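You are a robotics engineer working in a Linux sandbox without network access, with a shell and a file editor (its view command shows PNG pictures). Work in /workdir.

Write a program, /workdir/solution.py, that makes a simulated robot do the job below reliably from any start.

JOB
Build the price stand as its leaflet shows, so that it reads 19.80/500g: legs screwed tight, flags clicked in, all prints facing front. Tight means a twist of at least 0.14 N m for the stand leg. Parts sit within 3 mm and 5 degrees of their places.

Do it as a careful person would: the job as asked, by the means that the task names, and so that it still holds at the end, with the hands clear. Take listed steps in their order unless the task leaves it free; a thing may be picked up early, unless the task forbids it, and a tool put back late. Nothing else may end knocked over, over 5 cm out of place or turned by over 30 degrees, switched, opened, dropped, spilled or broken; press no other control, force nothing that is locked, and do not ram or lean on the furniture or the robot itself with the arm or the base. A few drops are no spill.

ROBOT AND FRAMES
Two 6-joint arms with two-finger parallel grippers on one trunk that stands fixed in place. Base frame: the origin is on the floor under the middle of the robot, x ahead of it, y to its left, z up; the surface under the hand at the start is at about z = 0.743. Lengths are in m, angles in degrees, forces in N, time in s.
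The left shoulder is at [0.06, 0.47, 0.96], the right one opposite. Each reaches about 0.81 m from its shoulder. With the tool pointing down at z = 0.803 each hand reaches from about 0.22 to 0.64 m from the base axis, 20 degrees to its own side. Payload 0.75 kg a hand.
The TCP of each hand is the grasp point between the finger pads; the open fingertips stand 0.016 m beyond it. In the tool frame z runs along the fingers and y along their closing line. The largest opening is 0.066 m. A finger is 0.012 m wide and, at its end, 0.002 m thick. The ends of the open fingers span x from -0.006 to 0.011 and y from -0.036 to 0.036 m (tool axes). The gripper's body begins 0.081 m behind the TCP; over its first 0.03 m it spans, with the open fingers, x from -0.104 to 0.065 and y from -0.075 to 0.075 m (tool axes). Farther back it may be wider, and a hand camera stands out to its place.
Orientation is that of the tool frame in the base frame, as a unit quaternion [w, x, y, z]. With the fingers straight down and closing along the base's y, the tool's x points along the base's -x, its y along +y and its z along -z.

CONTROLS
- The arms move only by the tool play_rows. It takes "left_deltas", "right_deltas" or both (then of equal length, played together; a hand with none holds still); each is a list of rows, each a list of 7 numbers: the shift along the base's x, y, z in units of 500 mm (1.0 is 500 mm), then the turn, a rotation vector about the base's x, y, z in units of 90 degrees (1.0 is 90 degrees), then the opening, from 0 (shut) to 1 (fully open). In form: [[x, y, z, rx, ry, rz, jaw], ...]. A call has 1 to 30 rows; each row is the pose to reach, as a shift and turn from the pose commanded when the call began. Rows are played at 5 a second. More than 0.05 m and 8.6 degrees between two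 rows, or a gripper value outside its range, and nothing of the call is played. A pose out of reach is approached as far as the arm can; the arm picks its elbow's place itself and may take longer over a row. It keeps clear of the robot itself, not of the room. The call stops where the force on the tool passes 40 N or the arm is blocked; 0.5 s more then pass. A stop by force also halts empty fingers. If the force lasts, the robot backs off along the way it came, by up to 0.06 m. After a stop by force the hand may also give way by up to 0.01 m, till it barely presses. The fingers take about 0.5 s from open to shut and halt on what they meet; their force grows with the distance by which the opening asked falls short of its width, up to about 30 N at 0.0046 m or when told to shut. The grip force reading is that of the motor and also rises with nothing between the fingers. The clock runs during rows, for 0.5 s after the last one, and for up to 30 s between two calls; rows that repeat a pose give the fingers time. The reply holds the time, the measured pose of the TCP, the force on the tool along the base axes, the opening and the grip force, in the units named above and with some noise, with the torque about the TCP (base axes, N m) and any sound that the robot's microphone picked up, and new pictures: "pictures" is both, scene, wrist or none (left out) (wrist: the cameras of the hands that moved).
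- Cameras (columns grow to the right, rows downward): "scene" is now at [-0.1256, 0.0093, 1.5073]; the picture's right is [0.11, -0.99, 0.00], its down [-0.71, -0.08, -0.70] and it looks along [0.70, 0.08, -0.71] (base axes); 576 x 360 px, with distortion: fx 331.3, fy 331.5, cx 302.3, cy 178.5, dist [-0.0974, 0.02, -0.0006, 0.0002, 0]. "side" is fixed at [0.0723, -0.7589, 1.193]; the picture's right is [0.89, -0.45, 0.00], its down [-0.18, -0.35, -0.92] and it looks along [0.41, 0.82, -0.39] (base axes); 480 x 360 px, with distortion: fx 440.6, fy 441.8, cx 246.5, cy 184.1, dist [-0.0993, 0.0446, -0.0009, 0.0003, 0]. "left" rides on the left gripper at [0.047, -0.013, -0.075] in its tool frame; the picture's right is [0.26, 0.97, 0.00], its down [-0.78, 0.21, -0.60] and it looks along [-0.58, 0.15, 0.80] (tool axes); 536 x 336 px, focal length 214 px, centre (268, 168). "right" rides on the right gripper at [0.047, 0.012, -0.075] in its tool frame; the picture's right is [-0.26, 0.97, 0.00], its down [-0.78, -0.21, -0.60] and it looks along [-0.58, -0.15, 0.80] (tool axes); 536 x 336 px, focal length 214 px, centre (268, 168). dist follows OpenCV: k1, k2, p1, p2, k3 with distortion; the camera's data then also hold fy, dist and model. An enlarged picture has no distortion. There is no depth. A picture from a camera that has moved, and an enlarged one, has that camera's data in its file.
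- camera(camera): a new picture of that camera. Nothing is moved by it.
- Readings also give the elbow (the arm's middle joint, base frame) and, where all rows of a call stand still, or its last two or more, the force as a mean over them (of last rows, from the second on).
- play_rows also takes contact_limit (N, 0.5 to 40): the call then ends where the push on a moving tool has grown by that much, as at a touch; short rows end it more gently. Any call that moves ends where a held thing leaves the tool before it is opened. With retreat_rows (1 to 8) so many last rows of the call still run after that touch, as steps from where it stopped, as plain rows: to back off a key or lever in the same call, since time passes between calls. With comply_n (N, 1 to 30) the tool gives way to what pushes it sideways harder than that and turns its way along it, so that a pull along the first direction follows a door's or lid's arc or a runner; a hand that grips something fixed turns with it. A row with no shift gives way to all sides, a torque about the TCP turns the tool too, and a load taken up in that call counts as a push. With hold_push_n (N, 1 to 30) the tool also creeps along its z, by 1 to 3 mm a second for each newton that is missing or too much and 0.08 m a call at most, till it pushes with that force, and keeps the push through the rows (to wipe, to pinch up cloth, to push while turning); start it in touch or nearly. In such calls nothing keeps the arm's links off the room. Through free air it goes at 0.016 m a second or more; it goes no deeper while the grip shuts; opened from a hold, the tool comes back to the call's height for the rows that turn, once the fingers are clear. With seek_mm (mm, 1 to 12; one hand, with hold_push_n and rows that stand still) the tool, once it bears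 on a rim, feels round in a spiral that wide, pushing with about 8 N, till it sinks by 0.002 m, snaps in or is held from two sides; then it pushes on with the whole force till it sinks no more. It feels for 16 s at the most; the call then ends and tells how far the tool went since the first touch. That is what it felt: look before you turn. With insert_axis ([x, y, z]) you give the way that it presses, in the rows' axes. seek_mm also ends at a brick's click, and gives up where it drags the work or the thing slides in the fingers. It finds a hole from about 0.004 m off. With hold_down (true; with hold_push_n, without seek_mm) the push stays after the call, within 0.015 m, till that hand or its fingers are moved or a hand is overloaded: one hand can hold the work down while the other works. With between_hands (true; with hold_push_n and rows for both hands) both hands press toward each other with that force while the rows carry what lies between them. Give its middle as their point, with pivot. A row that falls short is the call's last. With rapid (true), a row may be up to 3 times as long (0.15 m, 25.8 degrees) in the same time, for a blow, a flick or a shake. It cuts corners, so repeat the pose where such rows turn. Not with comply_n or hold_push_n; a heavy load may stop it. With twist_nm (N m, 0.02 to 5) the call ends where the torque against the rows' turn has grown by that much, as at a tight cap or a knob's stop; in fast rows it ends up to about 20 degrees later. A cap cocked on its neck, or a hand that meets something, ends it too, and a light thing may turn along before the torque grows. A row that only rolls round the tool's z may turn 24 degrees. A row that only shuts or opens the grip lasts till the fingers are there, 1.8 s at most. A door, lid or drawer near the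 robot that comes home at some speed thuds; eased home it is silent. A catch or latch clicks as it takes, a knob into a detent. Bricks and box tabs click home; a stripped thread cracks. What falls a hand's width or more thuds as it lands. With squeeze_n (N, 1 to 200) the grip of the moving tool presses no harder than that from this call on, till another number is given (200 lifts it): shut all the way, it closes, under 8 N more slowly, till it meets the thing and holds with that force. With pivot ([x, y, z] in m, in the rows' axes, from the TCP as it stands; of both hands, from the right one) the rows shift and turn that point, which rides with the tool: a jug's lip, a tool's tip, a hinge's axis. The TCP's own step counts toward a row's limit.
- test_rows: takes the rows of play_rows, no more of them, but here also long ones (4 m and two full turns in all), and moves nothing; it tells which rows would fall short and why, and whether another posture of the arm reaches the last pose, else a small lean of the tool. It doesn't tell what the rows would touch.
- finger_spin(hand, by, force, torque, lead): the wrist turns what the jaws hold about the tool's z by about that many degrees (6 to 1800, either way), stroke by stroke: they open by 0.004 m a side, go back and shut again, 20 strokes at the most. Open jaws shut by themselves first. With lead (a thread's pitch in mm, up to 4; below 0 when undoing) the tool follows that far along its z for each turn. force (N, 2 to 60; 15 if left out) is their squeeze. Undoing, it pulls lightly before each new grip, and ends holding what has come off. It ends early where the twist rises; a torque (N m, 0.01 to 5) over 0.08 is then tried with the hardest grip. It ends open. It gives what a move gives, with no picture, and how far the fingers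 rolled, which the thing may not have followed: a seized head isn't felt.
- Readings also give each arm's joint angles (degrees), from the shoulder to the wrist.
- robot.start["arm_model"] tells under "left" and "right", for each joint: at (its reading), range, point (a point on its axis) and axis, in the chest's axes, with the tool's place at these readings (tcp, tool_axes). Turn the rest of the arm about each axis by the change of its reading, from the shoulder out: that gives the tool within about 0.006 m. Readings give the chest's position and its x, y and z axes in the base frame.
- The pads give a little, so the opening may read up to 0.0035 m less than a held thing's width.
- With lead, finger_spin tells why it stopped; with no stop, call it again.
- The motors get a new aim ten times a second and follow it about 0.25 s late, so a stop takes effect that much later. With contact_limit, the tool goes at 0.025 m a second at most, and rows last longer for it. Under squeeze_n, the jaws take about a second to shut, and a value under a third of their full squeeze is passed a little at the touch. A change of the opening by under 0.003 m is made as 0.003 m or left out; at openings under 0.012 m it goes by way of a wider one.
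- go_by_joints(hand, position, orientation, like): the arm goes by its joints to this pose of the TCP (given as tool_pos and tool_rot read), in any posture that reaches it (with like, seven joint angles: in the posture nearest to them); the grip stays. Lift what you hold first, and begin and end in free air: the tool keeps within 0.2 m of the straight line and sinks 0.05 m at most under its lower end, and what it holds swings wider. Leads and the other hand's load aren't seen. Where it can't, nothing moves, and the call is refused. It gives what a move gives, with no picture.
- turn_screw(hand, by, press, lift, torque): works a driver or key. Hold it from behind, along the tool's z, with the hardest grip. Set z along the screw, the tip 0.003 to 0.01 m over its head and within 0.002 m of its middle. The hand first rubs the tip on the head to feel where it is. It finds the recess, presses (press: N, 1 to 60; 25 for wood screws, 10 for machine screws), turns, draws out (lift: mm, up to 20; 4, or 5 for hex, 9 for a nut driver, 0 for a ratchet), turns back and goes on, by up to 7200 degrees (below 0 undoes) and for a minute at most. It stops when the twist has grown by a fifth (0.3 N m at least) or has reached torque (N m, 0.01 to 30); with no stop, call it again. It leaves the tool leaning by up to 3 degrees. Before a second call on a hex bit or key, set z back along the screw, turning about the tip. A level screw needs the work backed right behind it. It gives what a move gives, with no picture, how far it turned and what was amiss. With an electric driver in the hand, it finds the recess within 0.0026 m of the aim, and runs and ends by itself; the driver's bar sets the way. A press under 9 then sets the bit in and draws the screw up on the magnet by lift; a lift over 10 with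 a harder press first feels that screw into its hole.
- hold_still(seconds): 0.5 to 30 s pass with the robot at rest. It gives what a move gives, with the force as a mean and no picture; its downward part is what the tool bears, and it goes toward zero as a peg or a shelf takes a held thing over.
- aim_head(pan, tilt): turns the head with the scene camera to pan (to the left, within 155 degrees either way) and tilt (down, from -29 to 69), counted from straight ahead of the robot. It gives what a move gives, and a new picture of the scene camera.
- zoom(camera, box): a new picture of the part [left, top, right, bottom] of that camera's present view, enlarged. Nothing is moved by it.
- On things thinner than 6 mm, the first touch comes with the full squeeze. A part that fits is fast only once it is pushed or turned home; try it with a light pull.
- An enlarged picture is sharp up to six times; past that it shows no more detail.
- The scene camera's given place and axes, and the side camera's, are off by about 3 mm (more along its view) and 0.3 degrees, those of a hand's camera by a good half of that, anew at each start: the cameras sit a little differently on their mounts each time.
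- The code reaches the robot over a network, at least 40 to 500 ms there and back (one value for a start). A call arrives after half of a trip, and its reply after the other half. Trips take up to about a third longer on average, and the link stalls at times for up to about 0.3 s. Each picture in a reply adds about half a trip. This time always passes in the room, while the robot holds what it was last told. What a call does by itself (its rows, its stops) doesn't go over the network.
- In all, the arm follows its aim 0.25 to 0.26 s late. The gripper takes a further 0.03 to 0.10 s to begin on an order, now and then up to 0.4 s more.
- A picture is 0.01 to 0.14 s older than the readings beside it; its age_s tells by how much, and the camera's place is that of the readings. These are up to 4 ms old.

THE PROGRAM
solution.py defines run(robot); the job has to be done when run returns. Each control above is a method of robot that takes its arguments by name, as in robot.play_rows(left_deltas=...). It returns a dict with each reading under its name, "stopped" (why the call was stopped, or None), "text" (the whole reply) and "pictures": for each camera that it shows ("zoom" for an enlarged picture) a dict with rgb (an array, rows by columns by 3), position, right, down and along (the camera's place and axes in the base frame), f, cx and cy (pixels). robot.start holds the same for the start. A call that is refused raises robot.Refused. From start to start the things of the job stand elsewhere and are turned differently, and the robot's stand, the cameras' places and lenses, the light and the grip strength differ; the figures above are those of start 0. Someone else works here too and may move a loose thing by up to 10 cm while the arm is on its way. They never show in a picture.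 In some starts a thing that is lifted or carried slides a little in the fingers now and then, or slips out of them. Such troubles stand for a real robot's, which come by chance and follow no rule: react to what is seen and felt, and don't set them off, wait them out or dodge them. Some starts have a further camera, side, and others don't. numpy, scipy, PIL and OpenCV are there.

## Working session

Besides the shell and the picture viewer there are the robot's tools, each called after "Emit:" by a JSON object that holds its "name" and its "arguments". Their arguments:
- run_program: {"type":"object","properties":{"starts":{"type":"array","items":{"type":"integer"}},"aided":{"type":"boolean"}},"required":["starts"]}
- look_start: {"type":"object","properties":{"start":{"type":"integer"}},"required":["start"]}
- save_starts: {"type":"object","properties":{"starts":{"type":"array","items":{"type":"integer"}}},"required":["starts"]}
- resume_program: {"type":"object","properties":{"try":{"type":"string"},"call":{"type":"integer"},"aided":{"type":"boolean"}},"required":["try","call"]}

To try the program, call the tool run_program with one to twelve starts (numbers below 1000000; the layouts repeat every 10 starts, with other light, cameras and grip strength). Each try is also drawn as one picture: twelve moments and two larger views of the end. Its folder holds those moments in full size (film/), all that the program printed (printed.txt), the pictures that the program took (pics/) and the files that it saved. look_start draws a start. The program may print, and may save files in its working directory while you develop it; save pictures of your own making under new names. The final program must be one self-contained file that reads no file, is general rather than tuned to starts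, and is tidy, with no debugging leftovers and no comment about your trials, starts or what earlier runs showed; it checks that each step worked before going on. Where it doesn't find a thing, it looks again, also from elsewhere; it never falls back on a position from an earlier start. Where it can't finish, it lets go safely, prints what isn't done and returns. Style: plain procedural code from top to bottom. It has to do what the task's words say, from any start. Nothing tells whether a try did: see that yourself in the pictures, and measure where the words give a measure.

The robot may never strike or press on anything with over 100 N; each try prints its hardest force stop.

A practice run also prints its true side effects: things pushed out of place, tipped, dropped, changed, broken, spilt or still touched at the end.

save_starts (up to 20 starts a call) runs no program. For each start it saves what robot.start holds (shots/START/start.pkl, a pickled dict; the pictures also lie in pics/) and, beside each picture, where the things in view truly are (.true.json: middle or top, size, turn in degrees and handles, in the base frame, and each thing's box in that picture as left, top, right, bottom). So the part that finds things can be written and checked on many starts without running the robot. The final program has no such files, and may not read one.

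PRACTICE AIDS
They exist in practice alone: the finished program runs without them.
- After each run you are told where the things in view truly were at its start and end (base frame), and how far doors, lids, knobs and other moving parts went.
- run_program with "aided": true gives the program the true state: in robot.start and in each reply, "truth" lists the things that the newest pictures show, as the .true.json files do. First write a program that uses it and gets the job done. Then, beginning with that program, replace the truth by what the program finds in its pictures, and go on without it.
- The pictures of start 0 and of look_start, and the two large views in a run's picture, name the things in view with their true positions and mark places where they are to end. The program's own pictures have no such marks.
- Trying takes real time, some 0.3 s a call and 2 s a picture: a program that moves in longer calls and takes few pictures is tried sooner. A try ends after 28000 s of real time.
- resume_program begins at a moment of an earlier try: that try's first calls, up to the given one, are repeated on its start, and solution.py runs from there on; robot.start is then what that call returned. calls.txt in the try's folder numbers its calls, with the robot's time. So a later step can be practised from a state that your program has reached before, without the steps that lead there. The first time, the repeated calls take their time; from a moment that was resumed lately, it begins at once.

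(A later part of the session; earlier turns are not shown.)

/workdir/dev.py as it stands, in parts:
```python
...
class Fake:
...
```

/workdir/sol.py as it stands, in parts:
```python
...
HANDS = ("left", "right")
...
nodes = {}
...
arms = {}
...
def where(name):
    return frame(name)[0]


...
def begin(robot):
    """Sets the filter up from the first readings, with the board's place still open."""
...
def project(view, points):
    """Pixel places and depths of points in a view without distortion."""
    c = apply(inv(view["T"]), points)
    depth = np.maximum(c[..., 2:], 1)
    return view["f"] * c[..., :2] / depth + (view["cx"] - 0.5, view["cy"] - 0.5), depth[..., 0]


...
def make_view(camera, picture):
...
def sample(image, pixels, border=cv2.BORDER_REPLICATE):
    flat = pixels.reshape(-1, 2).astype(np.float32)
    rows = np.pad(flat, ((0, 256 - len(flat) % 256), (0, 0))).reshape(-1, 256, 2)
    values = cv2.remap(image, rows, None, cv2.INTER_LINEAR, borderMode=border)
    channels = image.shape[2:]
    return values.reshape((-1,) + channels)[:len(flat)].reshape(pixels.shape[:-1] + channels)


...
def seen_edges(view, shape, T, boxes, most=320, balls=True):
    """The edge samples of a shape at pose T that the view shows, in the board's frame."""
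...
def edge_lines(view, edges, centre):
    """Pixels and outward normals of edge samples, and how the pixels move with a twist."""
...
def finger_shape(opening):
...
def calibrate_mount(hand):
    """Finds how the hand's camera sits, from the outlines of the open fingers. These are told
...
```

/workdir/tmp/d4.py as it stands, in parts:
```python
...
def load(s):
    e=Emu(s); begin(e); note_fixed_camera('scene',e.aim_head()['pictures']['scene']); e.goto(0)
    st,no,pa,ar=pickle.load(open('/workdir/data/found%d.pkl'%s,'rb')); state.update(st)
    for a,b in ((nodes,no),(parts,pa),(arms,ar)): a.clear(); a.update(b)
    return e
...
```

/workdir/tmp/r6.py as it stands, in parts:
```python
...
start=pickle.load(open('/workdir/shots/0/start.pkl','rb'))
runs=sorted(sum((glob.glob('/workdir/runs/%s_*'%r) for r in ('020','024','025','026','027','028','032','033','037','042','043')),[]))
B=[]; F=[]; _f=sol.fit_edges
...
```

```bash
cd /workdir; cat src/p7.py; cat src/p4.py
```

```text
# ---------------------------------------------------------------------------- the job
# Each item has the part it goes on, its pose there, and how deep it sinks below the rim.

PLACES = {
    "left leg": ("foot", pose((0, STUD_Y, FOOT_TOP + 5.5)), 6.5),
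    "right leg": ("foot", pose((0, -STUD_Y, FOOT_TOP + 5.5)), 6.5),
    "rail": ("foot", up(FOOT_TOP + LEG_SHOULDER), LEG_TOP - LEG_SHOULDER),
    **{tile: ("rail", pose((POCKET_X, y, RAIL_TOP - POCKET_DEPTH + 28)), POCKET_DEPTH)
       for tile, (y, _) in POCKETS.items()},
    "card": ("rail", pose((SLOT_X, 0, RAIL_TOP - SLOT_DEPTH)), SLOT_DEPTH),
    "star": ("rail", pose((0, HOLE_Y, RAIL_TOP + 2)), PIN_LENGTH - 2),
    "round": ("rail", pose((0, -HOLE_Y, RAIL_TOP + 2)), PIN_LENGTH - 2),
}


def goal_of(item):
    """Where an item is to end, also while the rail is not yet on its legs."""
    parent, place, _ = PLACES[item]
    on_legs = parent == "foot" or parent_of("rail") == "foot"
    return (where(parent) if on_legs else goal_of("rail")) @ place


def part_for(item):
    """The name of the part that is to become an item of the stand; None if it is missing."""
    if not known("foot") or not known("rail"):
        return None
    if item in TILES:
        return tile_named(item)
    if not item.endswith("leg"):
        return item if known(item) else None
    legs = [name for name in parts if parts[name]["kind"] == "leg" and known(name)]
    stud = goal_of(item)[:3, 3]
    away = {name: np.linalg.norm(middle(name) - stud) for name in legs}
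    legs = [name for name in legs if parent_of(name) != "foot" or away[name] < 60]
    return min(legs, key=lambda name: (not held(name), away[name]), default=None)


def is_seated(item):
    name = part_for(item)
    if name is None or held(name):
        return False
    error = inv(goal_of(item)) @ where(name)
    if item.endswith("leg"):
        return np.hypot(*error[:2, 3]) < 3 and error[2, 3] < 3.5 and error[2, 2] > np.cos(9 * DEG)
    loose = {"star": 2.5, "round": 2.5, "card": 1.25}.get(item, 1)
    return np.linalg.norm(error[:3, 3]) < 2.7 * loose and angle(error) < 4.5 * loose * DEG


def lacks_rail(item):
    return PLACES[item][0] == "rail" and not is_seated("rail")


def carry_out(name, step, item=None):
    """Takes a part, or puts the held part where the plan says."""
    if not held(name):
        return take(name, step, lambda: item is None or part_for(item) == name)
    if step["final"]:
        return put(name, *PLACES[item])
    return put(name, "board", step["target"], HOLDER_DEPTH.get(name, 0))


def set_aside(name, keep_free):
    """Sets a part down where it is out of the way and handy for later."""
    items = [item for item in PLACES if part_for(item) == name]
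    goal = goal_of(items[0]) if items else where(name)
    for _ in range(6):
        step = known(name) and not state["search"] and plan(name, goal, keep_free=keep_free)
        if not step:
            return False
        was_held = held(name)
        if carry_out(name, step) and was_held:
            return True
    return False


def room_round(T, kind, margin):
    ends = apply(T, SHAPES[kind]["corners"])
    return placed_boxes(np.eye(4), np.c_[ends.min(0) - margin, ends.max(0) + margin].reshape(1, 6))


def free_hands(but=None):
    """Sets down whatever the hands hold, except one part."""
    for hand in HANDS:
        name = arms[hand]["held"]
        if name and name != but and holds(name):
            set_aside(name, placed_boxes(np.eye(4), SURROUNDINGS))
            if held(name):
                put_back(name)


def in_the_way(name, goal):
    """Yields each loose part whose absence would let a part get to its goal, with the first step
    then. The nearest come first, and last those that are in the way together with others."""
    def distance(other):
        outline = apply(where(other), OUTLINES[parts[other]["kind"]][:, :3])
        return np.linalg.norm(outline[:, None] - (middle(name), goal[:3, 3]), axis=2).min()

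    needed = {part_for(item) for item in PLACES if not is_seated(item)} - {None, name}
    others = sorted(needed, key=distance)
    step = plan(name, goal, others)
    if step is None:
        return
    for other in others:
        alone = plan(name, goal, [other])
        if alone:
            yield other, alone
    for other in sorted(others[::-1], key=lambda other: other not in HOLDER_DEPTH):
        fewer = [each for each in others if each != other]
        also = plan(name, goal, fewer)
        if also:
            others, step = fewer, also
    for other in others:
        yield other, step


def clear_way(name, item):
    """Moves a loose part that keeps the hands from an item or from its place. The card and the
    flags cannot be set down, so one hand holds them up while the other moves the item out."""
    goal = goal_of(item)
    for other, step in in_the_way(name, goal):
        if other not in HOLDER_DEPTH:
            moved = set_aside(other, [box for T in (where(name), step["target"], goal)
                                      for box in room_round(T, parts[name]["kind"], 35)])
        else:
            keep_free = room_round(where(other), other, 20)
            arms[step["hand"]]["held"] = name
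            lift = plan(other, where(other))
            arms[step["hand"]]["held"] = None
            moved = (bool(lift) and carry_out(other, lift) and park(lift["hand"])
                     and set_aside(name, keep_free))
        if moved or state["search"] or any(map(held, parts)):
            return moved
    return False


def clear_rail_room():
    """Moves the tiles that the hands could no longer reach once the rail is on."""
    room = [(-22, 22, -153, 153, -FOOT_TOP - LEG_SHOULDER, RAIL_TOP),
            (-16, -3, -120, 120, RAIL_TOP, 76)]
    rail = placed_boxes(goal_of("rail"), np.array(room, float))
    for tile in POCKETS:
        name = part_for(tile)
        if name:
            boxes = obstacles([name, "rail"])
            now, later = (first_grasps(name, boxes + more)[1].min() for more in ([], rail))
            if later > now + 2.5:
                set_aside(name, rail)


def fit(item):
    """Brings an item to its place, step by step, looking again whenever something is amiss.
    Where no way is found, things are moved aside, and after that the margins are narrowed."""
    setbacks, knocks = 0, state["knocks"]
    for _ in range(30):
        if state["search"] or part_for(item) is None:
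            survey()
        name = part_for(item)
        if is_seated(item) or setbacks > 3 or state["knocks"] > knocks + 4 or lacks_rail(item):
            break
        state["daring"] = setbacks >= 1
        free_hands(but=name)
        if state["search"] or (held(name) and not holds(name)):
            continue
        step = name and plan(name, goal_of(item))
        if step:
            carry_out(name, step, item)
        elif held(name):
            put_back(name)
            setbacks += 0.5
        else:
            setbacks += 0.4 if name and clear_way(name, item) else 1
    state["daring"] = False
    return is_seated(item)


def get_ready(robot):
    """Learns how the cameras sit, finds the board and then all the parts."""
    begin(robot)
    ahead = np.array([450.0, 0, 750])
    add_node("base", "board", pose(-ahead))
    state["lens"]["scene"], state["search"] = robot.start["pictures"]["scene"], False
    for hand in HANDS:
        set_jaw(hand, FULL_OPENING)
        calibrated = calibrate_mount(hand)
        if park(hand) and not calibrated:
            calibrate_mount(hand)
    for hand in HANDS:
        park(hand)
    shifts = (0, 0, 0), (0, 250, 0), (0, -250, 0), (150, 0, 0)
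    if not any(find_board(ahead + shift) for shift in shifts):
        return False
    survey(least=2)
    return True


def fit_leg(item):
    return any(fit(item) and screw(part_for(item), PLACES[item][1][1, 3]) for _ in range(4))


def fit_on_stand(item):
    if not is_seated(item) and fit(item) and item == "card":
        stand_card_upright()
    return is_seated(item)


def look_over_stand():
    """Takes the hands away, looks at each part on the rail, and marks those that are gone."""
    for hand in HANDS:
        park(hand)
    all_in_place()
    for name in [name for name in parts if parent_of(name) == "rail"]:
        region = round_about(middle(name), shape_of(name)["radius"] + 12)
        if look("scene", region, 5, name).get(name, 1) < 0.5:
            lose(name)


def build():
    """Does the leaflet's steps in their order, and goes over them again till the stand is right.
    Returns what is not done."""
    items = list(PLACES)
    for k, item in enumerate(items[:2]):
        if not fit_leg(item):
            return items[k:]
    clear_rail_room()
    clicked = False
    for _ in range(5):
        failed = next((item for item in items[2:] if not fit_on_stand(item)), None)
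        if failed:
            left = [item for item in items[2:] if lacks_rail(item) or not is_seated(item)]
            if lacks_rail(failed):
                continue
            break
        clicked = clicked or click_flags()
        upright = stand_card_upright()
        look_over_stand()
        checks = {item: is_seated(item) for item in items[2:]}
        checks["clicking the flags in"] = clicked
        checks["standing the card upright"] = (upright and checks["card"]
                                               and abs(card_lean()) < MOST_LEAN)
        left = [step for step, done in checks.items() if not done]
        if not left:
            break
    return left


def run(robot):
    left = ["everything, as the work board was not found"]
    try:
        if get_ready(robot):
            left = build()
    except robot.Refused as refusal:
        left = [f"the rest of the job, as the robot refused a move ({refusal})"]
    free_hands()
    for hand in HANDS:
        park(hand)
    print("Not done: " + ", ".join(left) if left else "The price stand is built.")


# ---------------------------------------------------------------------------- choosing grasps

LIFT, BACK_OFF, FINGER_GAP, GUARD_GAP, HELD_LEEWAY = 35.0, 45.0, 4.5, 3.0, 2.5
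SKEWS = {"leg": (), "rail": (10, 18), "card": (3, 5, 7, 10)}
EASY_SKEW = {"rail": 10, "card": 4}
HOLDER_DEPTH = {"card": 17.0, "star": PIN_LENGTH, "round": PIN_LENGTH}


def grasp_table(kind):
    """All grasps of a kind of part, as tool poses in its frame with their width and cost."""
    if kind.startswith("tile"):
        width = float(kind[4:])
        grips = [(EX, 10, (0, 0, 18), 2, 0), (EX, 10, (0, 0, 0), 4, 2),
                 (EY, width, (0, 0, 17), 3, 0.3), (EY, width, (0, 0, 17), 0, 0.8),
                 (EY, width, (0, 0, 0), 3, 0.6), (EY, width, (0, 0, 0), 0, 1.1),
                 (EY, width, (0, 0, -17), 3, 3), (EY, width, (0, 0, -17), 0, 3.5),
                 (EZ, 56, (0, 0, 0), 3, 1.5), (EZ, 56, (0, 0, 0), 0, 2)]
    elif kind == "leg":
        grips = [(EY, 18, (0, 0, 35), 5, 0)]
    elif kind == "rail":
        grips = [(EX, 38, (0, y, 24), 3, abs(y) / 6) for y in (0, -15, 15, -30, 30)]
    elif kind == "card":
        spots = [(0, 111)] + [(s * y, z) for s in (-1, 1)
                              for y, z in ((25, 111), (50, 111), (80, 111), (80, 80))]
        grips = [(EX, 5, (0, y, z), 2, abs(y) / 30) for y, z in spots]
    else:
        grips = [(EX, 5, (0, 0, 118), 5, 0), (EY, 14, (0, 0, 30), 3, 6)]
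    poses, widths, costs = [], [], []
    for axis, width, point, depth, cost in grips:
        for z in rot(np.outer(np.arange(0, 360, 10) * DEG, axis)) @ np.roll(axis, 1):
            for y in (axis, -axis):
                R = np.c_[np.cross(y, z), y, z]
                poses.append(pose(point + depth * z - R @ FINGERTIP, R))
                widths.append(width)
                costs.append(cost)
    poses = np.array(poses)
    own = placed_boxes(np.eye(4), SHAPES[kind]["boxes"])
    keep = gaps(apply(poses, PALM_BALLS[:, :3]), PALM_BALLS[:, 3], own) > 4
    return dict(kind=kind, T=poses[keep], width=np.array(widths)[keep], cost=np.array(costs)[keep],
                leeway=np.zeros(keep.sum()))


GRASPS = {kind: grasp_table(kind) for kind in SHAPES if kind not in ("board", "foot")}


def alike(kind, T):
    """The poses that make no difference to a part's job: a leg may be turned about its axis."""
    if kind != "leg":
        return T[None]
    level = np.arctan2(-T[2, 0], T[2, 1]) + np.pi / 2 if abs(T[2, 2]) < 0.7 else 0
    return T @ turn(EZ, level + np.arange(0, 360, 15 if abs(T[2, 2]) > 0.7 else 180) * DEG)


def stance_costs(hand, T, widths, leeway, boxes):
    """What it costs to come to these tool poses open and to rise from them; inf if it cannot.
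    The leeway, in mm and degrees, is how far a pose may eat into the margins."""
    cost, leeway = np.full(len(T), np.inf), np.maximum(leeway, 1.2 * state["daring"])
    k = np.flatnonzero(T[:, 2, 2] < 0.2 + DEG * leeway)
    if len(k) == 0:
        return cost
    q = joints_at(hand, np.stack([T[k], T[k] @ up(-BACK_OFF / 3), T[k] @ up(-BACK_OFF),
                                  up(LIFT) @ T[k]]))
    room = joint_room(q).min(0)
    fine = (room > -DEG * leeway[k]) & (np.nan_to_num(np.ptp(q, axis=0).max(1), nan=9) < 40 * DEG)
    k, q, room = k[fine], q[:, fine], room[fine]
    for width in np.unique(widths[k]):
        balls = tool_balls(hand, min(width + 2 * FINGER_GAP, FULL_OPENING))
        i = np.flatnonzero(widths[k] == width)
        gap = np.full(len(i), 30.0)
        for stage in q:
            if len(i):
                gap = np.minimum(gap, clearance(hand, stage[i], balls, boxes, False))
                fine = gap > 0.3 - leeway[k[i]]
                i, gap = i[fine], gap[fine]
        tilt = np.arccos(np.clip(-T[k[i], 2, 2], -1, 1))
        cost[k[i]] = (3 * np.maximum(1 - gap / 7, 0) ** 2 + (tilt / (70 * DEG)) ** 2
                      + 1.5 * np.maximum(1 - room[i] / (20 * DEG), 0) ** 2)
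    return cost


def grasp_costs(table, T, boxes, wanted=None, skews=()):
    """Cost and tool pose of each hand's grasps of a part at pose T. A skewed grasp meets the
    part at an angle, and the part swings square as it is lifted."""
    kind, skews = table["kind"], np.r_[0, skews, np.negative(skews)]
    strain = (skews / EASY_SKEW.get(kind, 7)) ** 2
    leans = twist(np.outer(skews * DEG, np.r_[0, 0, 0, EX]), FINGERTIP - 4 * EZ)
    cost = np.full((2, len(table["T"])), np.inf)
    tools, squares = np.zeros((2,) + cost.shape + (4, 4))
    for h, hand in enumerate(HANDS):
        k = np.arange(cost.shape[1]) if wanted is None else np.flatnonzero(wanted[h])
        if len(k):
            square = alike(kind, T)[None] @ table["T"][k, None]
            options = (square[:, :, None] @ leans).reshape(len(k), -1, 4, 4)
            widths, leeway = np.repeat([table["width"][k], table["leeway"][k]], options.shape[1], 1)
            costs = stance_costs(hand, options.reshape(-1, 4, 4), widths, leeway, boxes)
            costs = (costs.reshape(len(k), -1, len(skews)) + strain).reshape(len(k), -1)
            best, each = costs.argmin(1), np.arange(len(k))
            cost[h, k] = costs[each, best] + table["cost"][k] / 2
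            tools[h, k], squares[h, k] = options[each, best], square[each, best // len(skews)]
    return cost, tools, squares


def resting_poses(kind):
    """The ways a part can be set down on the origin."""
    if kind.startswith("tile"):
        ways = [(up(28), 30), (up(5) @ turn(EY, 90 * DEG), 45), (up(5) @ turn(EY, -90 * DEG), 45)]
    elif kind == "leg":
        ways = [(np.eye(4), 360), (pose((-30, 0, 13.9)) @ turn(EY, 96.6 * DEG), 45)]
    elif kind == "rail":
        ways = [(np.eye(4), 15)]
    else:
        ways = []
    return [turn(EZ, a * DEG) @ T for T, step in ways for a in range(0, 360, step)]


def set_down_places(name, boxes):
    """Poses in a holder or on the free part of the board, where a part can wait."""
    kind = parts[name]["kind"]
    if kind in HOLDER_DEPTH:
        others = solids(["board", name])
        return [T for parent, T in seats(kind) if parent == "board" and (
            T[0, 0] > 0.99 or kind != "card") and overlap(kind, T, others) < 0]
    raised = [(T, half) for T, half in boxes if inv(T)[2, 3] + half @ np.abs(T[:3, 2]) > 1]
    grid = np.array([(x, y, 6.0) for x in range(-135, 121, 15) for y in range(-170, 171, 10)])
    free = np.minimum(gaps(grid[:, None], np.array([25.0]), raised) + 25, 48)
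    spots, (count, spacing) = [], (200, 14) if kind == "rail" else (12, 65)
    for k in np.argsort(-free + 0.03 * grid[:, 0]):
        if free[k] > 24 and all(np.linalg.norm(grid[k] - spot) > spacing for spot in spots):
            spots.append(grid[k])
    ways = resting_poses(kind)
    poses = np.array([pose(spot * (1, 1, 0)) @ T for spot in spots[:count] for T in ways])
    if len(poses) == 0:
        return []
    balls = part_balls(SHAPES[kind])
    middles = apply(poses, balls[:, :3])
    return list(poses[(gaps(middles, balls[:, 3], raised) > (3 if state["daring"] else 6))
                      & (middles[:, :, 0].min(1) > -153)])


def first_grasps(name, boxes):
    """The grasps that a part can be taken by now, or the one that it is held by."""
    table = GRASPS[parts[name]["kind"]]
    if held(name):
        hand, grip = parent_of(name), inv(nodes[name]["T"])
        table = dict(table, T=np.vstack([[grip], table["T"]]), cost=np.r_[3, table["cost"]],
                     width=np.r_[parts[name]["width"], table["width"]],
                     leeway=np.r_[HELD_LEEWAY, table["leeway"]])
        costs = np.full((2, len(table["T"])), np.inf)
        costs[HANDS.index(hand), 0] = 0
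        return table, costs, *np.tile(where(hand), (2,) + costs.shape + (1, 1))
    free = np.outer([not arms[hand]["held"] for hand in HANDS], np.ones(len(table["T"])))
    sunk = overlap(table["kind"], where(name), solids([name])) > 4
    skews = SKEWS.get(table["kind"], (3, 6) if sunk else (5, 10))
    return table, *grasp_costs(table, where(name), boxes, free, skews)


def plan(name, goal, without=(), keep_free=None):
    """The first step of the cheapest way to bring a part to its goal, with at most three
    set-downs; None if there is no way. With boxes to keep free, the step is a set-down."""
    boxes = obstacles([name, *without])
    table, taking, tools, squares = first_grasps(name, boxes)
    for hand, tool in parts[name]["failed grasps"]:
        h = HANDS.index(hand)
        taking[h] += 4 * (angle(inv(tool) @ tools[h]) < 25 * DEG) * (not held(name))
    if not np.isfinite(taking.min()):
        return None

    def penalty(T):
        return 6 * sum(np.abs(apply(T, EX * 20) - apply(old, EX * 20)).max() < 12
                       for old in parts[name]["failed places"]) * held(name)

    boxes += keep_free or []
    giving = 2 * grasp_costs(table, goal, boxes)[0]
    total = taking + giving + (np.inf if keep_free else penalty(goal))
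    target = [goal] * taking.size
    if total.min() > 9 + 6 * held(name):
        places = set_down_places(name, boxes)
        wanted = np.isfinite(taking) | np.isfinite(giving)
        costs = [grasp_costs(table, T, boxes, wanted)[0] for T in places]
        onward = np.array([5 + (cost + giving).min() for cost in costs])
        if places and min(total.min(), (np.min(costs + taking, (1, 2)) + onward).min()) > 20:
            costs = [grasp_costs(table, T, boxes)[0] for T in places]
            for _ in range(2):
                via = np.min(costs + onward[:, None, None], 0)
                onward = np.minimum(onward, 5 + np.min(costs + via, (1, 2)))
        for T, cost, rest in zip(places, costs, onward):
            own = taking + cost + penalty(T) + (min(rest, 40) if keep_free or held(name) else rest)
            target = [T if better else old for better, old in zip((own < total).ravel(), target)]
            total = np.minimum(own, total)
    if not np.isfinite(total.min()):
        return None
    h, k = np.unravel_index(total.argmin(), total.shape)
    target = target[total.argmin()]
    return dict(hand=HANDS[h], tool=tools[h, k], square=squares[h, k], width=table["width"][k],
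                cost=total.min(), target=target, final=target is goal)
```

```bash
cd /workdir; cat src/p3.py; cat tmp/r7.py; cat dev.py; cat tmp/full.py; cat tmp/ed.py
```

```text
# ---------------------------------------------------------------------------- room and reach

def gaps(middles, radii, boxes):
    """For each set of balls, its least distance from the boxes, up to 30 mm."""
    points = middles.reshape(-1, 3)
    radius = np.tile(radii, len(middles))
    low, high = (points.T - radius - 30).copy(), (points.T + radius + 30).copy()
    least = np.full(len(points), 30.0)
    outer = low.min(1), high.max(1)
    for T, half in boxes:
        centre, reach = -T[:3, 3] @ T[:3, :3], half @ np.abs(T[:3, :3])
        a, b = centre - reach, centre + reach
        if (a < outer[1]).all() and (b > outer[0]).all():
            k = np.flatnonzero((low[2] < b[2]) & (low[1] < b[1]) & (high[1] > a[1])
                               & (low[0] < b[0]) & (high[0] > a[0]))
            beyond = np.maximum(np.abs(apply(T, points[k])) - half, 0)
            least[k] = np.minimum(least[k], np.sqrt((beyond ** 2).sum(1)) - radius[k])
    return least.reshape(len(middles), -1).min(1)


BERTH = 2.0


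def obstacles(without=()):
    """All that the hands keep off. Small loose parts topple easily and get a wider berth."""
    boxes = placed_boxes(np.eye(4), SURROUNDINGS) + placed_boxes(where("base"), DECK)
    for name in (name for name in parts if name not in without):
        berth = BERTH * (is_loose(name) and name != "rail" and not state["daring"])
        boxes += placed_boxes(where(name), shape_of(name)["boxes"] + np.tile([-berth, berth], 3))
    return boxes


def part_balls(shape):
    """Balls that cover a shape, for carrying it."""
    balls = []
    for box in shape["boxes"]:
        low, high = box[::2], box[1::2]
        r = max((high - low).min() / 2, (high - low).max() / 30)
        grid = [np.linspace(a + r, b - r, int((b - a) / (1.6 * r)) + 1) if b - a > 2.1 * r
                else [(a + b) / 2] for a, b in zip(low, high)]
        balls += [(x, y, z, 1.2 * r) for x in grid[0] for y in grid[1] for z in grid[2]]
    return np.array(balls)


def tool_balls(hand, opening, load=None):
    """The balls of a hand with a margin round its body, and those of what it carries."""
    balls = hand_balls(hand, opening)
    balls[:, 3] += np.clip((-balls[:, 2] - 20) / 20, 0, 3)
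    if load:
        carried = part_balls(shape_of(load))
        carried[:, :3] = apply(nodes[load]["T"], carried[:, :3])
        balls = np.vstack([balls, carried])
    return balls


def clearance(hand, q, balls, boxes, other_arm=True):
    middles, radii = arm_balls(true_links(hand, q), balls)
    least = gaps(middles, radii, boxes)
    if other_arm:
        others, sizes = robot_balls([OTHER[hand]])
        big, near = radii > 5, sizes > 5
        near &= (np.abs(others - middles.mean((0, 1))) < np.ptp(middles, axis=(0, 1)) + 150).all(1)
        for other, size in zip(others[near], sizes[near]):
            apart = np.linalg.norm(middles[:, big] - other, axis=2) - radii[big] - size - 10
            least = np.minimum(least, apart.min(1))
    return least


def joints_at(hand, T):
    """The joint readings at which the hand truly has this pose."""
    return joints_for(hand, inv(where("base")) @ T) - joint_error(hand)


def tool_at(hand, q):
    return true_links(hand, q)[6]


def stretch(hand, a, b, balls, boxes):
    """Postures along a straight way in joint space, with their travel and clearance."""
    span = np.linalg.norm(balls[:, :2], axis=1).max()
    count = int(np.abs(b - a) @ (600, 600, 450, 220, 260, span) / 7) + 2
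    q = np.linspace(a, b, count)
    tips = apply(links(hand, q)[6], [(0, 0, 30), (-100, 0, -110), (0, 70, -85), (0, -70, -85)])
    travel = np.r_[0, np.cumsum(np.linalg.norm(np.diff(tips, axis=0), axis=2).max(1))]
    return q, travel, clearance(hand, q, balls, boxes)


def postures_near(hand, q, count, spread):
    """Random postures that hold the hand higher and nearer to its shoulder."""
    T = tool_at(hand, q)
    inward = unit((apply(where("base"), shoulder(hand)) - T[:3, 3]) * (1, 1, 0))
    shifts = rng.uniform(15, 230 / (1 + 2 * spread), (count, 1)) * (
        EZ + inward * rng.uniform(0, 1, (count, 1)) ** 2
        + rng.normal(0, 0.25 + spread, (count, 3)) * (1, 1, 0.3))
    leans = rng.normal(0, 8 * DEG * spread, (count, 3))
    postures = joints_at(hand, twist(np.c_[shifts, leans], T[:3, 3]) @ T)
    return postures[joint_room(postures) > -3 * DEG]


def route(hand, goal, balls, boxes):
    """A free way to a posture as a list of stretches, or None. Ways branch out from both ends
    till they can be joined; the room that they must keep grows with the distance from the ends."""
    def free(a, b, first, last):
        q, travel, room = stretch(hand, a, b, balls, boxes)
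        need = np.minimum(first + 0.1 * travel, last + 0.1 * (travel[-1] - travel))
        return (q, room, travel[-1]) if (room >= np.minimum(need, margin)).all() else None

    ends = np.array([arms[hand]["q"], goal])
    trees = [[dict(q=q, need=room - 1.5, ways=[], length=0)]
             for q, room in zip(ends, clearance(hand, ends, balls, boxes))]
    for count, spread, margin in ((0, 0, 14), (12, 0, 14), (40, 0, 14), (60, 1, 12), (60, 1, 9),
                                  (60, 0.5, 6)):
        for tree in trees:
            highest = sorted(tree, key=lambda node: -tool_at(hand, node["q"])[2, 3])
            stems = tree[:1] + highest[:3] * bool(spread)
            for stem in stems:
                for q in postures_near(hand, stem["q"], count // len(stems), spread):
                    way = free(stem["q"], q, stem["need"], 30)
                    if way:
                        tree.append(dict(q=q, need=stem["need"] + 0.1 * way[2],
                                         ways=stem["ways"] + [way], length=stem["length"] + way[2]))
        pairs = sorted(((a, b) for a in trees[0] for b in trees[1]),
                       key=lambda pair: pair[0]["length"] + pair[1]["length"])
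        for a, b in pairs[::1 + len(pairs) // 60]:
            across = free(a["q"], b["q"], a["need"], b["need"])
            if across:
                back = [(q[::-1], room[::-1]) for q, room, _ in b["ways"][::-1]]
                return [way[:2] for way in a["ways"] + [across]] + back
    return None


# ---------------------------------------------------------------------------- moving
# The servos are soft and have friction, so each command leads its posture by the expected
# sag and drag, and a move ends with the command where the joints do not creep.

SAG = np.array([0, -0.162, -0.15, -0.7, -0.05, -1.8]) * DEG
DRAG = np.array([0.15, 0.2, 0.25, 0.12, 0.1, 0.1]) * DEG
LOAD_DRAG = np.array([0, 0.085, 0.03, 0, 0, 0]) * DEG
STIFFNESS = np.array([43, 265, 227, 10, 37, 10.4])


def command_for(hand, q, direction=0.0, force=np.zeros(3)):
    """The commanded tool pose that holds a posture, drags it along or pushes with a force."""
    frames = links(hand, q)
    torque = weight_torques(hand, frames)
    push = joint_torques(hand, frames, [(5, frames[6][:3, 3], force @ where("base")[:3, :3])])
    drag = DRAG + LOAD_DRAG * np.abs(torque)
    return links(hand, q + SAG * torque + direction * drag + push / STIFFNESS)[6]


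def stance(hand):
    """The posture that a hand was last sent to, or after a touch the one that it reads."""
    return arms[hand]["q"] if arms[hand]["aim"] is None else arms[hand]["aim"]


def commands_along(hand, postures, force=np.zeros(3)):
    direction, commands = np.zeros(6), []
    for before, q in zip([stance(hand), *postures], postures):
        direction = np.clip(direction + (q - before) / (0.05 * DEG), -1, 1)
        commands.append(command_for(hand, q, direction, force))
    return commands


def take_command(hand):
    """Gives a hand a known command where it stands; after a stop the command is not known."""
    robot, arm = state["robot"], arms[hand]
    arm["command"] = T = command_for(hand, stance(hand))
    orientation = np.roll(Rotation.from_matrix(T[:3, :3]).as_quat(), 1)
    try:
        note(robot.go_by_joints(hand=hand, position=(T[:3, 3] / 1000).tolist(),
                                orientation=orientation.tolist(),
                                like=list(state["reply"][hand + "_joint angles"])))
    except robot.Refused:
        pass


def send(commands, **options):
    """Plays each hand's commanded poses as rows. Returns why the robot stopped, or None."""
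    for hand in commands:
        if arms[hand]["command"] is None:
            take_command(hand)
    hands, queue = list(commands), list(np.stack(list(commands.values()), 1))
    while queue:
        rows, first = [], np.array([arms[hand]["command"] for hand in hands])
        last = first
        while queue and len(rows) < 30 and angle(inv(first) @ last).max() < 150 * DEG:
            d = np.array([between(A, B, A[:3, 3]) for A, B in zip(last, queue[0])])
            part = (np.linalg.norm(d.reshape(-1, 2, 3), axis=2) / (48, 8.3 * DEG)).max()
            last = queue.pop(0) if part <= 1 else twist(d / np.ceil(part), last[:, :3, 3]) @ last
            rows.append([np.r_[between(A, B, A[:3, 3]) / np.repeat([500, 90 * DEG], 3),
                               arms[hand]["jaw"] / FULL_OPENING].tolist()
                         for hand, A, B in zip(hands, first, last)])
        deltas = {hand + "_deltas": list(own) for hand, own in zip(hands, zip(*rows))}
        reply = note(state["robot"].play_rows(**deltas, pictures="none", **options))
        for hand, T in zip(hands, last):
            arms[hand]["command"] = T
        if reply["stopped"] or "out of reach" in reply["text"]:
            for hand in HANDS:
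                arms[hand].update(command=None, aim=None)
            state["knocks"] += "force on the tool" in reply["text"] or "blocked" in reply["text"]
            return reply["stopped"] or "out of reach"
    return None


def follow(hand, postures, free=True):
    """Goes through postures, one a row, and comes to rest. Free means that nothing is touched."""
    commands = commands_along(hand, postures)
    stopped = send({hand: commands + commands[-1:] * 3 + [command_for(hand, postures[-1])]})
    arms[hand]["aim"] = postures[-1] if free and not stopped else None
    return not stopped


def travel(hand, T):
    """Moves a hand to a pose by a free way, slowly where room is scarce."""
    arm, goal = arms[hand], joints_at(hand, T)
    if joint_room(goal) < -3 * DEG:
        return False
    balls = tool_balls(hand, arm["opening"] if arm["held"] else arm["jaw"], arm["held"])
    boxes = obstacles([arm["held"]])
    ways = route(hand, goal, balls, boxes)
    if ways is None and clearance(hand, arm["q"][None], balls, boxes)[0] < 2:
        slide(hand, up(LIFT) @ where(hand))
        ways = route(hand, goal, balls, boxes)
    if ways is None:
        return False
    postures = []
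    for q, room in ways:
        T = links(hand, q)[6]
        shift = np.linalg.norm(np.diff(T[:, :3, 3], axis=0), axis=1)
        pace = np.clip(room[1:] * 1.5 - 3, 8, 42)
        rows = np.r_[0, np.cumsum(np.maximum(shift / pace, angle(inv(T[:-1]) @ T[1:]) / (7 * DEG)))]
        steps = np.linspace(0, rows[-1], int(rows[-1]) + 2)[1:]
        part = np.interp(steps, rows, np.linspace(0, 1, len(q)))
        postures += list(q[0] + part[:, None] * (q[-1] - q[0]))
    arm["trim"] = np.zeros(6)
    return follow(hand, np.array(postures))


def trimmed(hand, T):
    """The postures to send a hand to, so that it truly comes to these poses."""
    return joints_at(hand, twist(arms[hand]["trim"], T[..., :3, 3]) @ T)


def slide(hand, T, pace=6.0, free=True, hop=0.0):
    """Moves a hand straight to a pose, allowing for how far it has fallen short of late.
    With a hop it rises on the way, so that it arrives from above."""
    arm, here, start = arms[hand], where(hand), tool_at(hand, stance(hand))
    if arm["aim"] is not None:
        miss = np.clip(between(here, start, here[:3, 3]), -6 * LOOSE, 6 * LOOSE)
        arm["trim"] = 0.4 * arm["trim"] + 0.6 * miss
    d = between(start, twist(arm["trim"], T[:3, 3]) @ T, start[:3, 3])
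    length = max(np.linalg.norm(d[:3]), np.linalg.norm(d[3:]) / (0.8 * DEG)) + 4 * hop
    share = np.linspace(0, 1, int(length / pace) + 2)[1:]
    way = up(hop * np.sin(np.pi * share)) @ twist(np.outer(share, d), start[:3, 3]) @ start
    postures = joints_at(hand, way)
    return joint_room(postures).min() > -5 * DEG and follow(hand, postures, free)


def advance(hand, T):
    """Slides a hand to a pose. False if it cannot, or if its fingers have run into something."""
    if slide(hand, T) and (inv(T) @ where(hand))[2, 3] > -8:
        return True
    arms[hand]["aim"] = None
    return False


def miss_of(hand, T):
    return np.linalg.norm(where(hand)[:3, 3] - T[:3, 3])


def set_jaw(hand, opening):
    arms[hand]["jaw"] = float(np.clip(opening, 0, FULL_OPENING))
    send({hand: [command_for(hand, stance(hand))] * 3})


def park(hand):
    """Takes a hand to its own side, out of the other's way and of the head's view."""
    spot = where("base") @ pose((270, 430 * SIDE[hand], 1090)) @ turn(EY, 180 * DEG)
    return miss_of(hand, spot) < 20 or travel(hand, spot)


def make_room(hand):
    if not arms[OTHER[hand]]["held"]:
        park(OTHER[hand])
import sys; sys.path.insert(0,'/workdir')
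from dev import *
start=pickle.load(open('/workdir/shots/0/start.pkl','rb'))
ims=[]; _f=sol.fit_edges
for d,hand in (('028_start150','right'),('028_start149','left')):
    f=sorted(glob.glob('/workdir/runs/'+d+'/pics/00?_zoom.json'))[HANDS.index(hand)]
    j=json.load(open(f)); pic=dict(j,rgb=cv2.imread(f[:-4]+'png')[...,::-1].copy())
    begin(Fake(start)); cam=hand+' camera'; arms[hand]['opening']=66.1; sol.snap=lambda c,b: make_view(cam,pic)
    def fe(views,shape,T,*a):
        r=_f(views,shape,T,*a); view=views[0]
        for P in (T,r['T']):
            print((inv(P)@view['T'])[:3,3])
            e=seen_edges(view,shape,P,[],balls=False); px,nr,_=edge_lines(view,e,T[:3,3]); rr,st=nearest_edges(view,px,nr,1.2)
            im=cv2.resize((255*(view['rgb']/255.)**0.5).astype(np.uint8),None,fx=1.4,fy=1.4)
            for q,n,a in zip(px,nr,rr):
                cv2.circle(im,np.int32((q+.5)*1.4).tolist(),1,(0,255,0) if abs(a)<1.2 else (255,0,255),-1); cv2.circle(im,np.int32((q+4*n+.5)*1.4).tolist(),0,(255,0,0),-1)
            ims.append(im)
        return r
    sol.fit_edges=fe; sol.calibrate_mount(hand)
save(grid(ims,2))
"""dev helpers: truth, drawing"""
import re, sys, json, glob, pickle, time
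sys.path.insert(0,'/workdir')
import numpy as np, cv2
import sol
from sol import *
np.set_printoptions(precision=2,suppress=True,linewidth=200)
NAMES={'tile rail':('rail','rail'),'yuan tile':('yuan','tile30'),'number one tile':('one','tile30'),'number nine tile':('nine','tile30'),'point tile':('point','tile16'),
 'number eight tile':('eight','tile30'),'number zero tile':('zero','tile30'),'weight tile':('weight','tile44'),'red name card':('card','card'),'orange star flag':('star','star'),
 'green round flag':('round','round'),'number five tile':('five','tile30'),'number three tile':('three','tile30'),'number seven tile':('seven','tile30'),'stand foot':('foot','foot')}
def truth_things(s):
    seen={}
    for f in glob.glob(f'/workdir/shots/{s%10}/pics/*.true.json')+glob.glob(f'/workdir/shots/{s%10+10}/pics/*.true.json'):
        for t in json.load(open(f))['things']:
            n=t['name']
            if n=='stand leg': n='leg L' if t['centre'][1]>[x for x in (-0.01,-0.01,0.04,-0.01,0.09,-0.11,-0.01,-0.04,0.09,0.09)][s%10] else 'leg R'
            seen[n]=t
    return seen
def truth_board(s):
    c=truth_things(s)['red name card']['centre']; return np.array([c[0]*1000-140,c[1]*1000,751])
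def truth_parts(s):
    """approximate poses in board frame (lying/leaning orientation only approximate)"""
    th=truth_things(s); o=truth_board(s); out={}
    for n,t in th.items():
        if n not in NAMES and not n.startswith('leg'): continue
        name,kind=NAMES.get(n,(n,'leg')); c=np.array(t['centre'])*1000-o
        R=turn(EZ,(t['yaw']+90)*DEG)
        if t['tilt']>5: R=R@turn(EY,t['tilt']*DEG)
        out[name]=(kind,pose(c)@R@pose(-SHAPES[kind]['centre']))
    for name,kind,T in (('foot','foot',pose((-25,0,0))),('seven','tile30',pose((116,225,29))),('three','tile30',pose((-58,225,29))),('five','tile30',pose((-116,-225,29)))):
        out.setdefault(name,(kind,T))
    return out
def save(im,f='/workdir/tmp/a.png'): cv2.imwrite(f,np.ascontiguousarray(im[...,::-1]))
def overlay(view,sc=2,names=None):
    im=cv2.resize((255*(view['rgb']/255.)**0.7).astype(np.uint8),None,fx=sc,fy=sc,interpolation=cv2.INTER_CUBIC)
    for n in names or parts:
        e=seen_edges(view,printed_shape(n),where(n),solids([n]),most=900)
        if len(e)<3: continue
        px,nr,_=edge_lines(view,e,np.zeros(3)); r,st=nearest_edges(view,px,nr,1.2)
        for p,a in zip(px,r):
            x,y=((p+0.5)*sc).astype(int); im[max(y-1,0):y+1,max(x-1,0):x+1]=(0,255,0) if abs(a)<1.2 else (255,0,255)
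    return im
def grid(ims,cols):
    h=max(i.shape[0] for i in ims); w=max(i.shape[1] for i in ims); ims=[np.pad(i,((0,h-i.shape[0]),(0,w-i.shape[1]),(0,0))) for i in ims]
    while len(ims)%cols: ims.append(ims[0]*0)
    return np.vstack([np.hstack(ims[i:i+cols]) for i in range(0,len(ims),cols)])
def six(T): return np.r_[T[:3,3],rotvec(T[:3,:3])/DEG]
def sd(name,other='board',centre=None): return np.sqrt(np.diag(doubt(name,other,middle(name) if centre is None else centre)))/LOOSE
class Fake:
    def __init__(s,start): s.start=start
def setup_truth(s,start=None,robot=None,spread=1.0):
    start=start or pickle.load(open(f'/workdir/shots/{s}/start.pkl','rb')); begin(robot or Fake(start))
    nodes['base']['T']=pose(-truth_board(s)); loosen('base',np.array([3,3,2,.05*DEG,.05*DEG,.5*DEG]),np.eye(4))
    for n,(k,T) in truth_parts(s).items(): put_part(n,k,T,LOOSE*spread)
class Rec:
    """records all calls"""
    def __init__(s,robot): s.robot=robot; s.start=robot.start; s.Refused=robot.Refused; s.log=[]; s.n=0
    def __getattr__(s,name):
        def call(**kw):
            s.n+=1
            r=getattr(s.robot,name)(**kw)
            for l in r.get('text','').split('\n'):
                if l and not re.match(r'(left_|right_|clock|chest|head pan|(left|right) joints allow)',l) and name not in('zoom','camera','aim_head'): log('   TEXT',s.n,l[:200])
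            return r
        return call
    def dump(s): pickle.dump((s.start,s.log),open('log.pkl','wb'))
VIEWS=[]; SNAP=[True]
def hook_views(out='ov'):
    import os; os.makedirs(out,exist_ok=True); orig=sol.track_all
    def track_all(view,last=None):
        n=state['robot'].n
        if SNAP[0]: pickle.dump((state['cov'].astype(np.float32),nodes,parts,arms,{k:view[k] for k in('f','cx','cy','camera')},last),open('%s/%04d.pkl'%(out,n),'wb'))
        f=orig(view,last)
        names=[k for k in parts if known(k) and k in f and k!='board']
        cv2.imwrite('%s/%04d_%s.jpg'%(out,n,view['camera'].split()[0]),overlay(view,1.5,names or ['board'])[...,::-1],[cv2.IMWRITE_JPEG_QUALITY,88])
        log('  look',n,view['camera'].split()[0],' '.join('%s%s %.2f'%('*'*(k==last),k.replace(' ','_'),x) for k,x in f.items()))
        return f
    sol.track_all=track_all
def log(*a):
    with open('log.txt','a') as f: print(*a,file=f)
def fmt(x):
    if isinstance(x,np.ndarray) and x.shape==(4,4): return str(six(x).round(1))
    if isinstance(x,dict): return '{%s}'%' '.join('%s=%s'%(k,fmt(v)) for k,v in x.items() if k in('hand','tool','width','cost','final','target','kind','rest','mark'))
    if isinstance(x,(list,tuple)): return '[%s]'%' '.join(map(fmt,x[:4]))
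    if isinstance(x,np.ndarray): return str(x.round(2)) if x.size<8 else '..'
    return '%.2f'%x if isinstance(x,float) else str(x)
DEPTH=[0]
def trace(*names):
    for fn in names:
        def wrap(*a,_f=getattr(sol,fn),_n=fn,**k):
            t=time.process_time(); log('#'*(DEPTH[0]+1),state['robot'].n,'t=%.0f'%state['reply']['clock'],_n,*[fmt(x) for x in a if not(isinstance(x,dict) and 'rgb' in x)]); DEPTH[0]+=1
            try: r=_f(*a,**k)
            finally: DEPTH[0]-=1
            if _n not in('lose','adopt'): log('#'*(DEPTH[0]+1),state['robot'].n,_n,'->',fmt(r),'cpu %.0f'%(time.process_time()-t))
            return r
        setattr(sol,fn,wrap)
def hook_moves():
    sol.print=lambda *a: log('>>',state['robot'].n,*map(fmt,a))
    orig=sol.follow
    def follow(hand,postures,*a,**k):
        r=orig(hand,postures,*a,**k); T=links(hand,postures[-1])[6]; A=links(hand,arms[hand]['q'])[6]; n=arms[hand]['held']; r0=r; r='' if r else 'STOPPED'
        log('  move',state['robot'].n,hand,len(postures),'miss',between(T,A,T[:3,3])[:3].round(1),'open %.1f'%arms[hand]['opening'],(fmt(where(n))+' inhand '+fmt(nodes[n]['T'])) if n in parts else '','trim',arms[hand]['trim'][:3].round(1),r)
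        return r0
    sol.follow=follow
def dump_parts():
    for n in parts:
        if n!='board': log('   part',n,nodes[n]['parent'],fmt(nodes[n]['T']),'LOST'*parts[n]['lost'],list(TILES)[ROWS[parts[n]['kind']][parts[n]['prints'][ROWS[parts[n]['kind']]].max(1).argmax()]] if n.startswith('tile') else '')
def progress(item,done):
    log('PROGRESS',item,done,state['reply']['clock']); dump_parts(); checkpoint(item)
def hook_progress(report):
    def after(fn,tag):
        def wrap(*a,_f=getattr(sol,fn)):
            r=_f(*a); t=tag(*a)
            if t: report(t,r)
            return r
        setattr(sol,fn,wrap)
    after('fit',lambda i:'' if i.endswith('leg') else i); after('fit_leg',lambda i:i); after('click_flags',lambda:'click'); after('look_over_stand',lambda:'straight')
def hook_screw():
    _t,_s=sol.tighten,sol.stroke
    def tighten(*a):
        r=_t(*a); log('>> twist %.2f'%r); return r
    def stroke(h,tools,**k):
        r=_s(h,tools,**k)
        if k: log('>> stroke',state['robot'].n,len(tools),r,'open %.1f'%arms[h]['opening'],[round(nodes[n]['T'][2,3]-12,1) for n in parts if parent_of(n)=='foot' and n!='rail'])
        return r
    sol.tighten,sol.stroke=tighten,stroke
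def hooks():
    hook_screw()
    hook_views(); hook_moves(); trace('survey','lose','adopt','plan','grip','put','let_go','wind','put_back','guard_rail','straighten_card','card_lean','click_flags','set_aside','clear_way','fit')
    orig=sol.travel
    def travel(*a,**k):
        r=orig(*a,**k)
        if not r: log('  TRAVEL FAILED',*map(fmt,a))
        return r
    sol.travel=travel; hook_progress(progress)
def checkpoint(tag):
    st={k:v for k,v in state.items() if k not in('robot','progress')}; n=state['robot'].n
    pickle.dump((st,nodes,parts,arms,n),open('ck_%s.pkl'%tag.replace(' ',''),'wb')); log('CHECKPOINT',tag,n)
def restore(robot,f):
    st,no,pa,ar,n=pickle.load(open('/workdir/runs/'+f,'rb')); rec=Rec(robot); rec.n=n
    for a,b in ((state,st),(nodes,no),(parts,pa),(arms,ar)): a.clear(); a.update(b)
    state.setdefault('daring',False); state['robot']=rec; state['progress']=progress; return rec
def start_no():
    import os; return int(os.getcwd().split('start')[-1].split('_')[0])

def load_look(run,n):
    """state before look n of a run, and its view"""
    cov,no,pa,ar,v,last=pickle.load(open('/workdir/runs/%s/ov/%04d.pkl'%(run,n),'rb'))
    st=pickle.load(open('/workdir/runs/%s/ck_ready.pkl'%run,'rb'))[0]
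    for a,b in ((state,st),(nodes,no),(parts,pa),(arms,ar)): a.clear(); a.update(b)
    state['cov']=cov.astype(float); state.setdefault('daring',False); return picture_of(run,n,v),last
def picture_of(run,n,v):
    best=None
    for f in glob.glob('/workdir/runs/%s/pics/*_zoom.json'%run):
        k=int(f.split('/')[-1].split('_')[0])
        if n<=k<n+150:
            j=json.load(open(f))
            if abs(j['f']-v['f'])+abs(j['cx']-v['cx'])+abs(j['cy']-v['cy'])<0.3 and (best is None or k<best[0]): best=(k,f)
    return make_view(v['camera'],dict(v,rgb=cv2.imread(best[1][:-4]+'png')[...,::-1].copy()))
import sys; sys.path.insert(0,'/workdir')
from dev import *
import traceback
def run(robot):
    hooks(); rec=Rec(robot); orig=sol.begin
    def begin(r): orig(r); state['progress']=progress
    sol.begin=begin
    ready=sol.get_ready
    def get_ready(r):
        ok=ready(r); progress('ready',ok); return ok
    sol.get_ready=get_ready
    try: sol.run(rec)
    except Exception: log(traceback.format_exc()); print(traceback.format_exc()[-600:]); checkpoint('crash')
    dump_parts()
def rep(f,a,b,n=1):
    p='/workdir/src/%s.py'%f; s=open(p).read()
    assert s.count(a)>=1,('missing',f,a[:60])
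    assert n==0 or s.count(a)==n,('count',f,s.count(a),a[:60])
    open(p,'w').write(s.replace(a,b))
def func(f,name,new):
    import re
    p='/workdir/src/%s.py'%f; s=open(p).read()
    m=re.search(r'^def %s\(.*?(?=^\S|\Z)'%name,s[:],re.S|re.M) 
    i=s.index('def %s('%name); j=i+1
    m=re.search(r'\n\n\n(?=\S)',s[i:]); j=i+m.start() if m else len(s.rstrip('\n'))
    if not new.strip(): open(p,'w').write(s[:i]+s[j+3:]); return
    open(p,'w').write(s[:i]+new.strip('\n')+s[j:])
```

```bash
cd /workdir; cat > tmp/r8.py <<'E'
import sys; sys.path.insert(0,'/workdir')
from dev import *
start=pickle.load(open('/workdir/shots/0/start.pkl','rb'))
runs=sorted(sum((glob.glob('/workdir/runs/%s_*'%r) for r in ('020','024','025','026','027','028','032','033','037','042','043')),[]))
shifts = np.reshape(np.meshgrid(*[np.arange(-9, 9.1, 0.75)] * 3), (3, -1)).T
S={'base':lambda o,i:np.clip(o-i,-1,3),
   'c1':lambda o,i:np.clip(o-i,-1,1),
   'c1.5':lambda o,i:np.clip(o-i,-1,1.5),
   'dark.3':lambda o,i:np.clip(o-i,-1,3)-0.3*i,
   'dark.6':lambda o,i:np.clip(o-i,-1,3)-0.6*i,
   'ratio':lambda o,i:np.clip(o/i,0.8,1.4)*5,
   'ratio2':lambda o,i:np.clip(o/i,0.8,1.25)*8,
   }
res={k:[] for k in S}; names=[]
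for d in runs:
    for hand,f in zip(HANDS,sorted(glob.glob(d+'/pics/00?_zoom.json'))):
        j=json.load(open(f)); pic=dict(j,rgb=cv2.imread(f[:-4]+'png')[...,::-1].copy())
        begin(Fake(start)); cam=hand+' camera'; arms[hand]['opening']=66.1; sol.snap=lambda c,b: make_view(cam,pic)
        view=make_view(cam,pic); shape=finger_shape(66.1); T=where(hand); p0=nodes[cam]['T'][:3,3].copy()
        edges=seen_edges(view,shape,T,[],60,False); normals=edge_lines(view,edges,T[:3,3])[1]
        px=project(view,edges[:,:3]+shifts[:,None])[0]
        o,i=(sample(view['tones'],px+k*normals).mean(2) for k in (2.5,-2.5))
        ok=sol.calibrate_mount(hand); p=nodes[cam]['T'][:3,3]
        if not ok:
            print('notok',d,hand); p=np.array([46.5,12.3,-78])
        true=T[:3,:3]@(p0-p)
        far=np.linalg.norm(shifts-true,axis=1)>3.5
        names.append(d[-12:]+hand)
        for k,s in S.items():
            v=s(o,i).mean(1); res[k].append((v[~far].max()-v[far].max(),np.linalg.norm(shifts[v.argmax()]-true)))
for k in S:
    r=np.array(res[k]); o=np.argsort(r[:,0])[:3]; print(k,np.percentile(r[:,0],[0,1,5,50]),np.percentile(r[:,1],[50,95,100]),[names[i] for i in o])
E
./py tmp/r8.py
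```

```text
notok /workdir/runs/028_start150 right
base [-0.01  0.05  0.11  0.29] [0.67 1.76 3.92] ['028_start150right', '042_start206left', '026_start135right']
c1 [-0.11 -0.06 -0.04  0.04] [ 1.32  9.62 10.4 ] ['043_start209right', '032_start151left', '043_start219left']
c1.5 [-0.14 -0.09 -0.04  0.09] [ 1.12  9.59 10.83] ['043_start209right', '043_start219left', '027_start148left']
dark.3 [-0.07 -0.01  0.06  0.32] [ 0.7   1.96 10.41] ['042_start206left', '020_start107left', '043_start209right']
dark.6 [-0.16 -0.14 -0.04  0.25] [ 0.77  9.66 10.85] ['042_start206left', '020_start107left', '024_start110left']
ratio [-0.07 -0.02  0.01  0.18] [ 0.68  2.12 10.12] ['042_start206left', '043_start209right', '043_start219left']
ratio2 [-0.15 -0.14 -0.05  0.13] [ 1.06  9.59 10.83] ['043_start219left', '043_start209right', '042_start206left']
```

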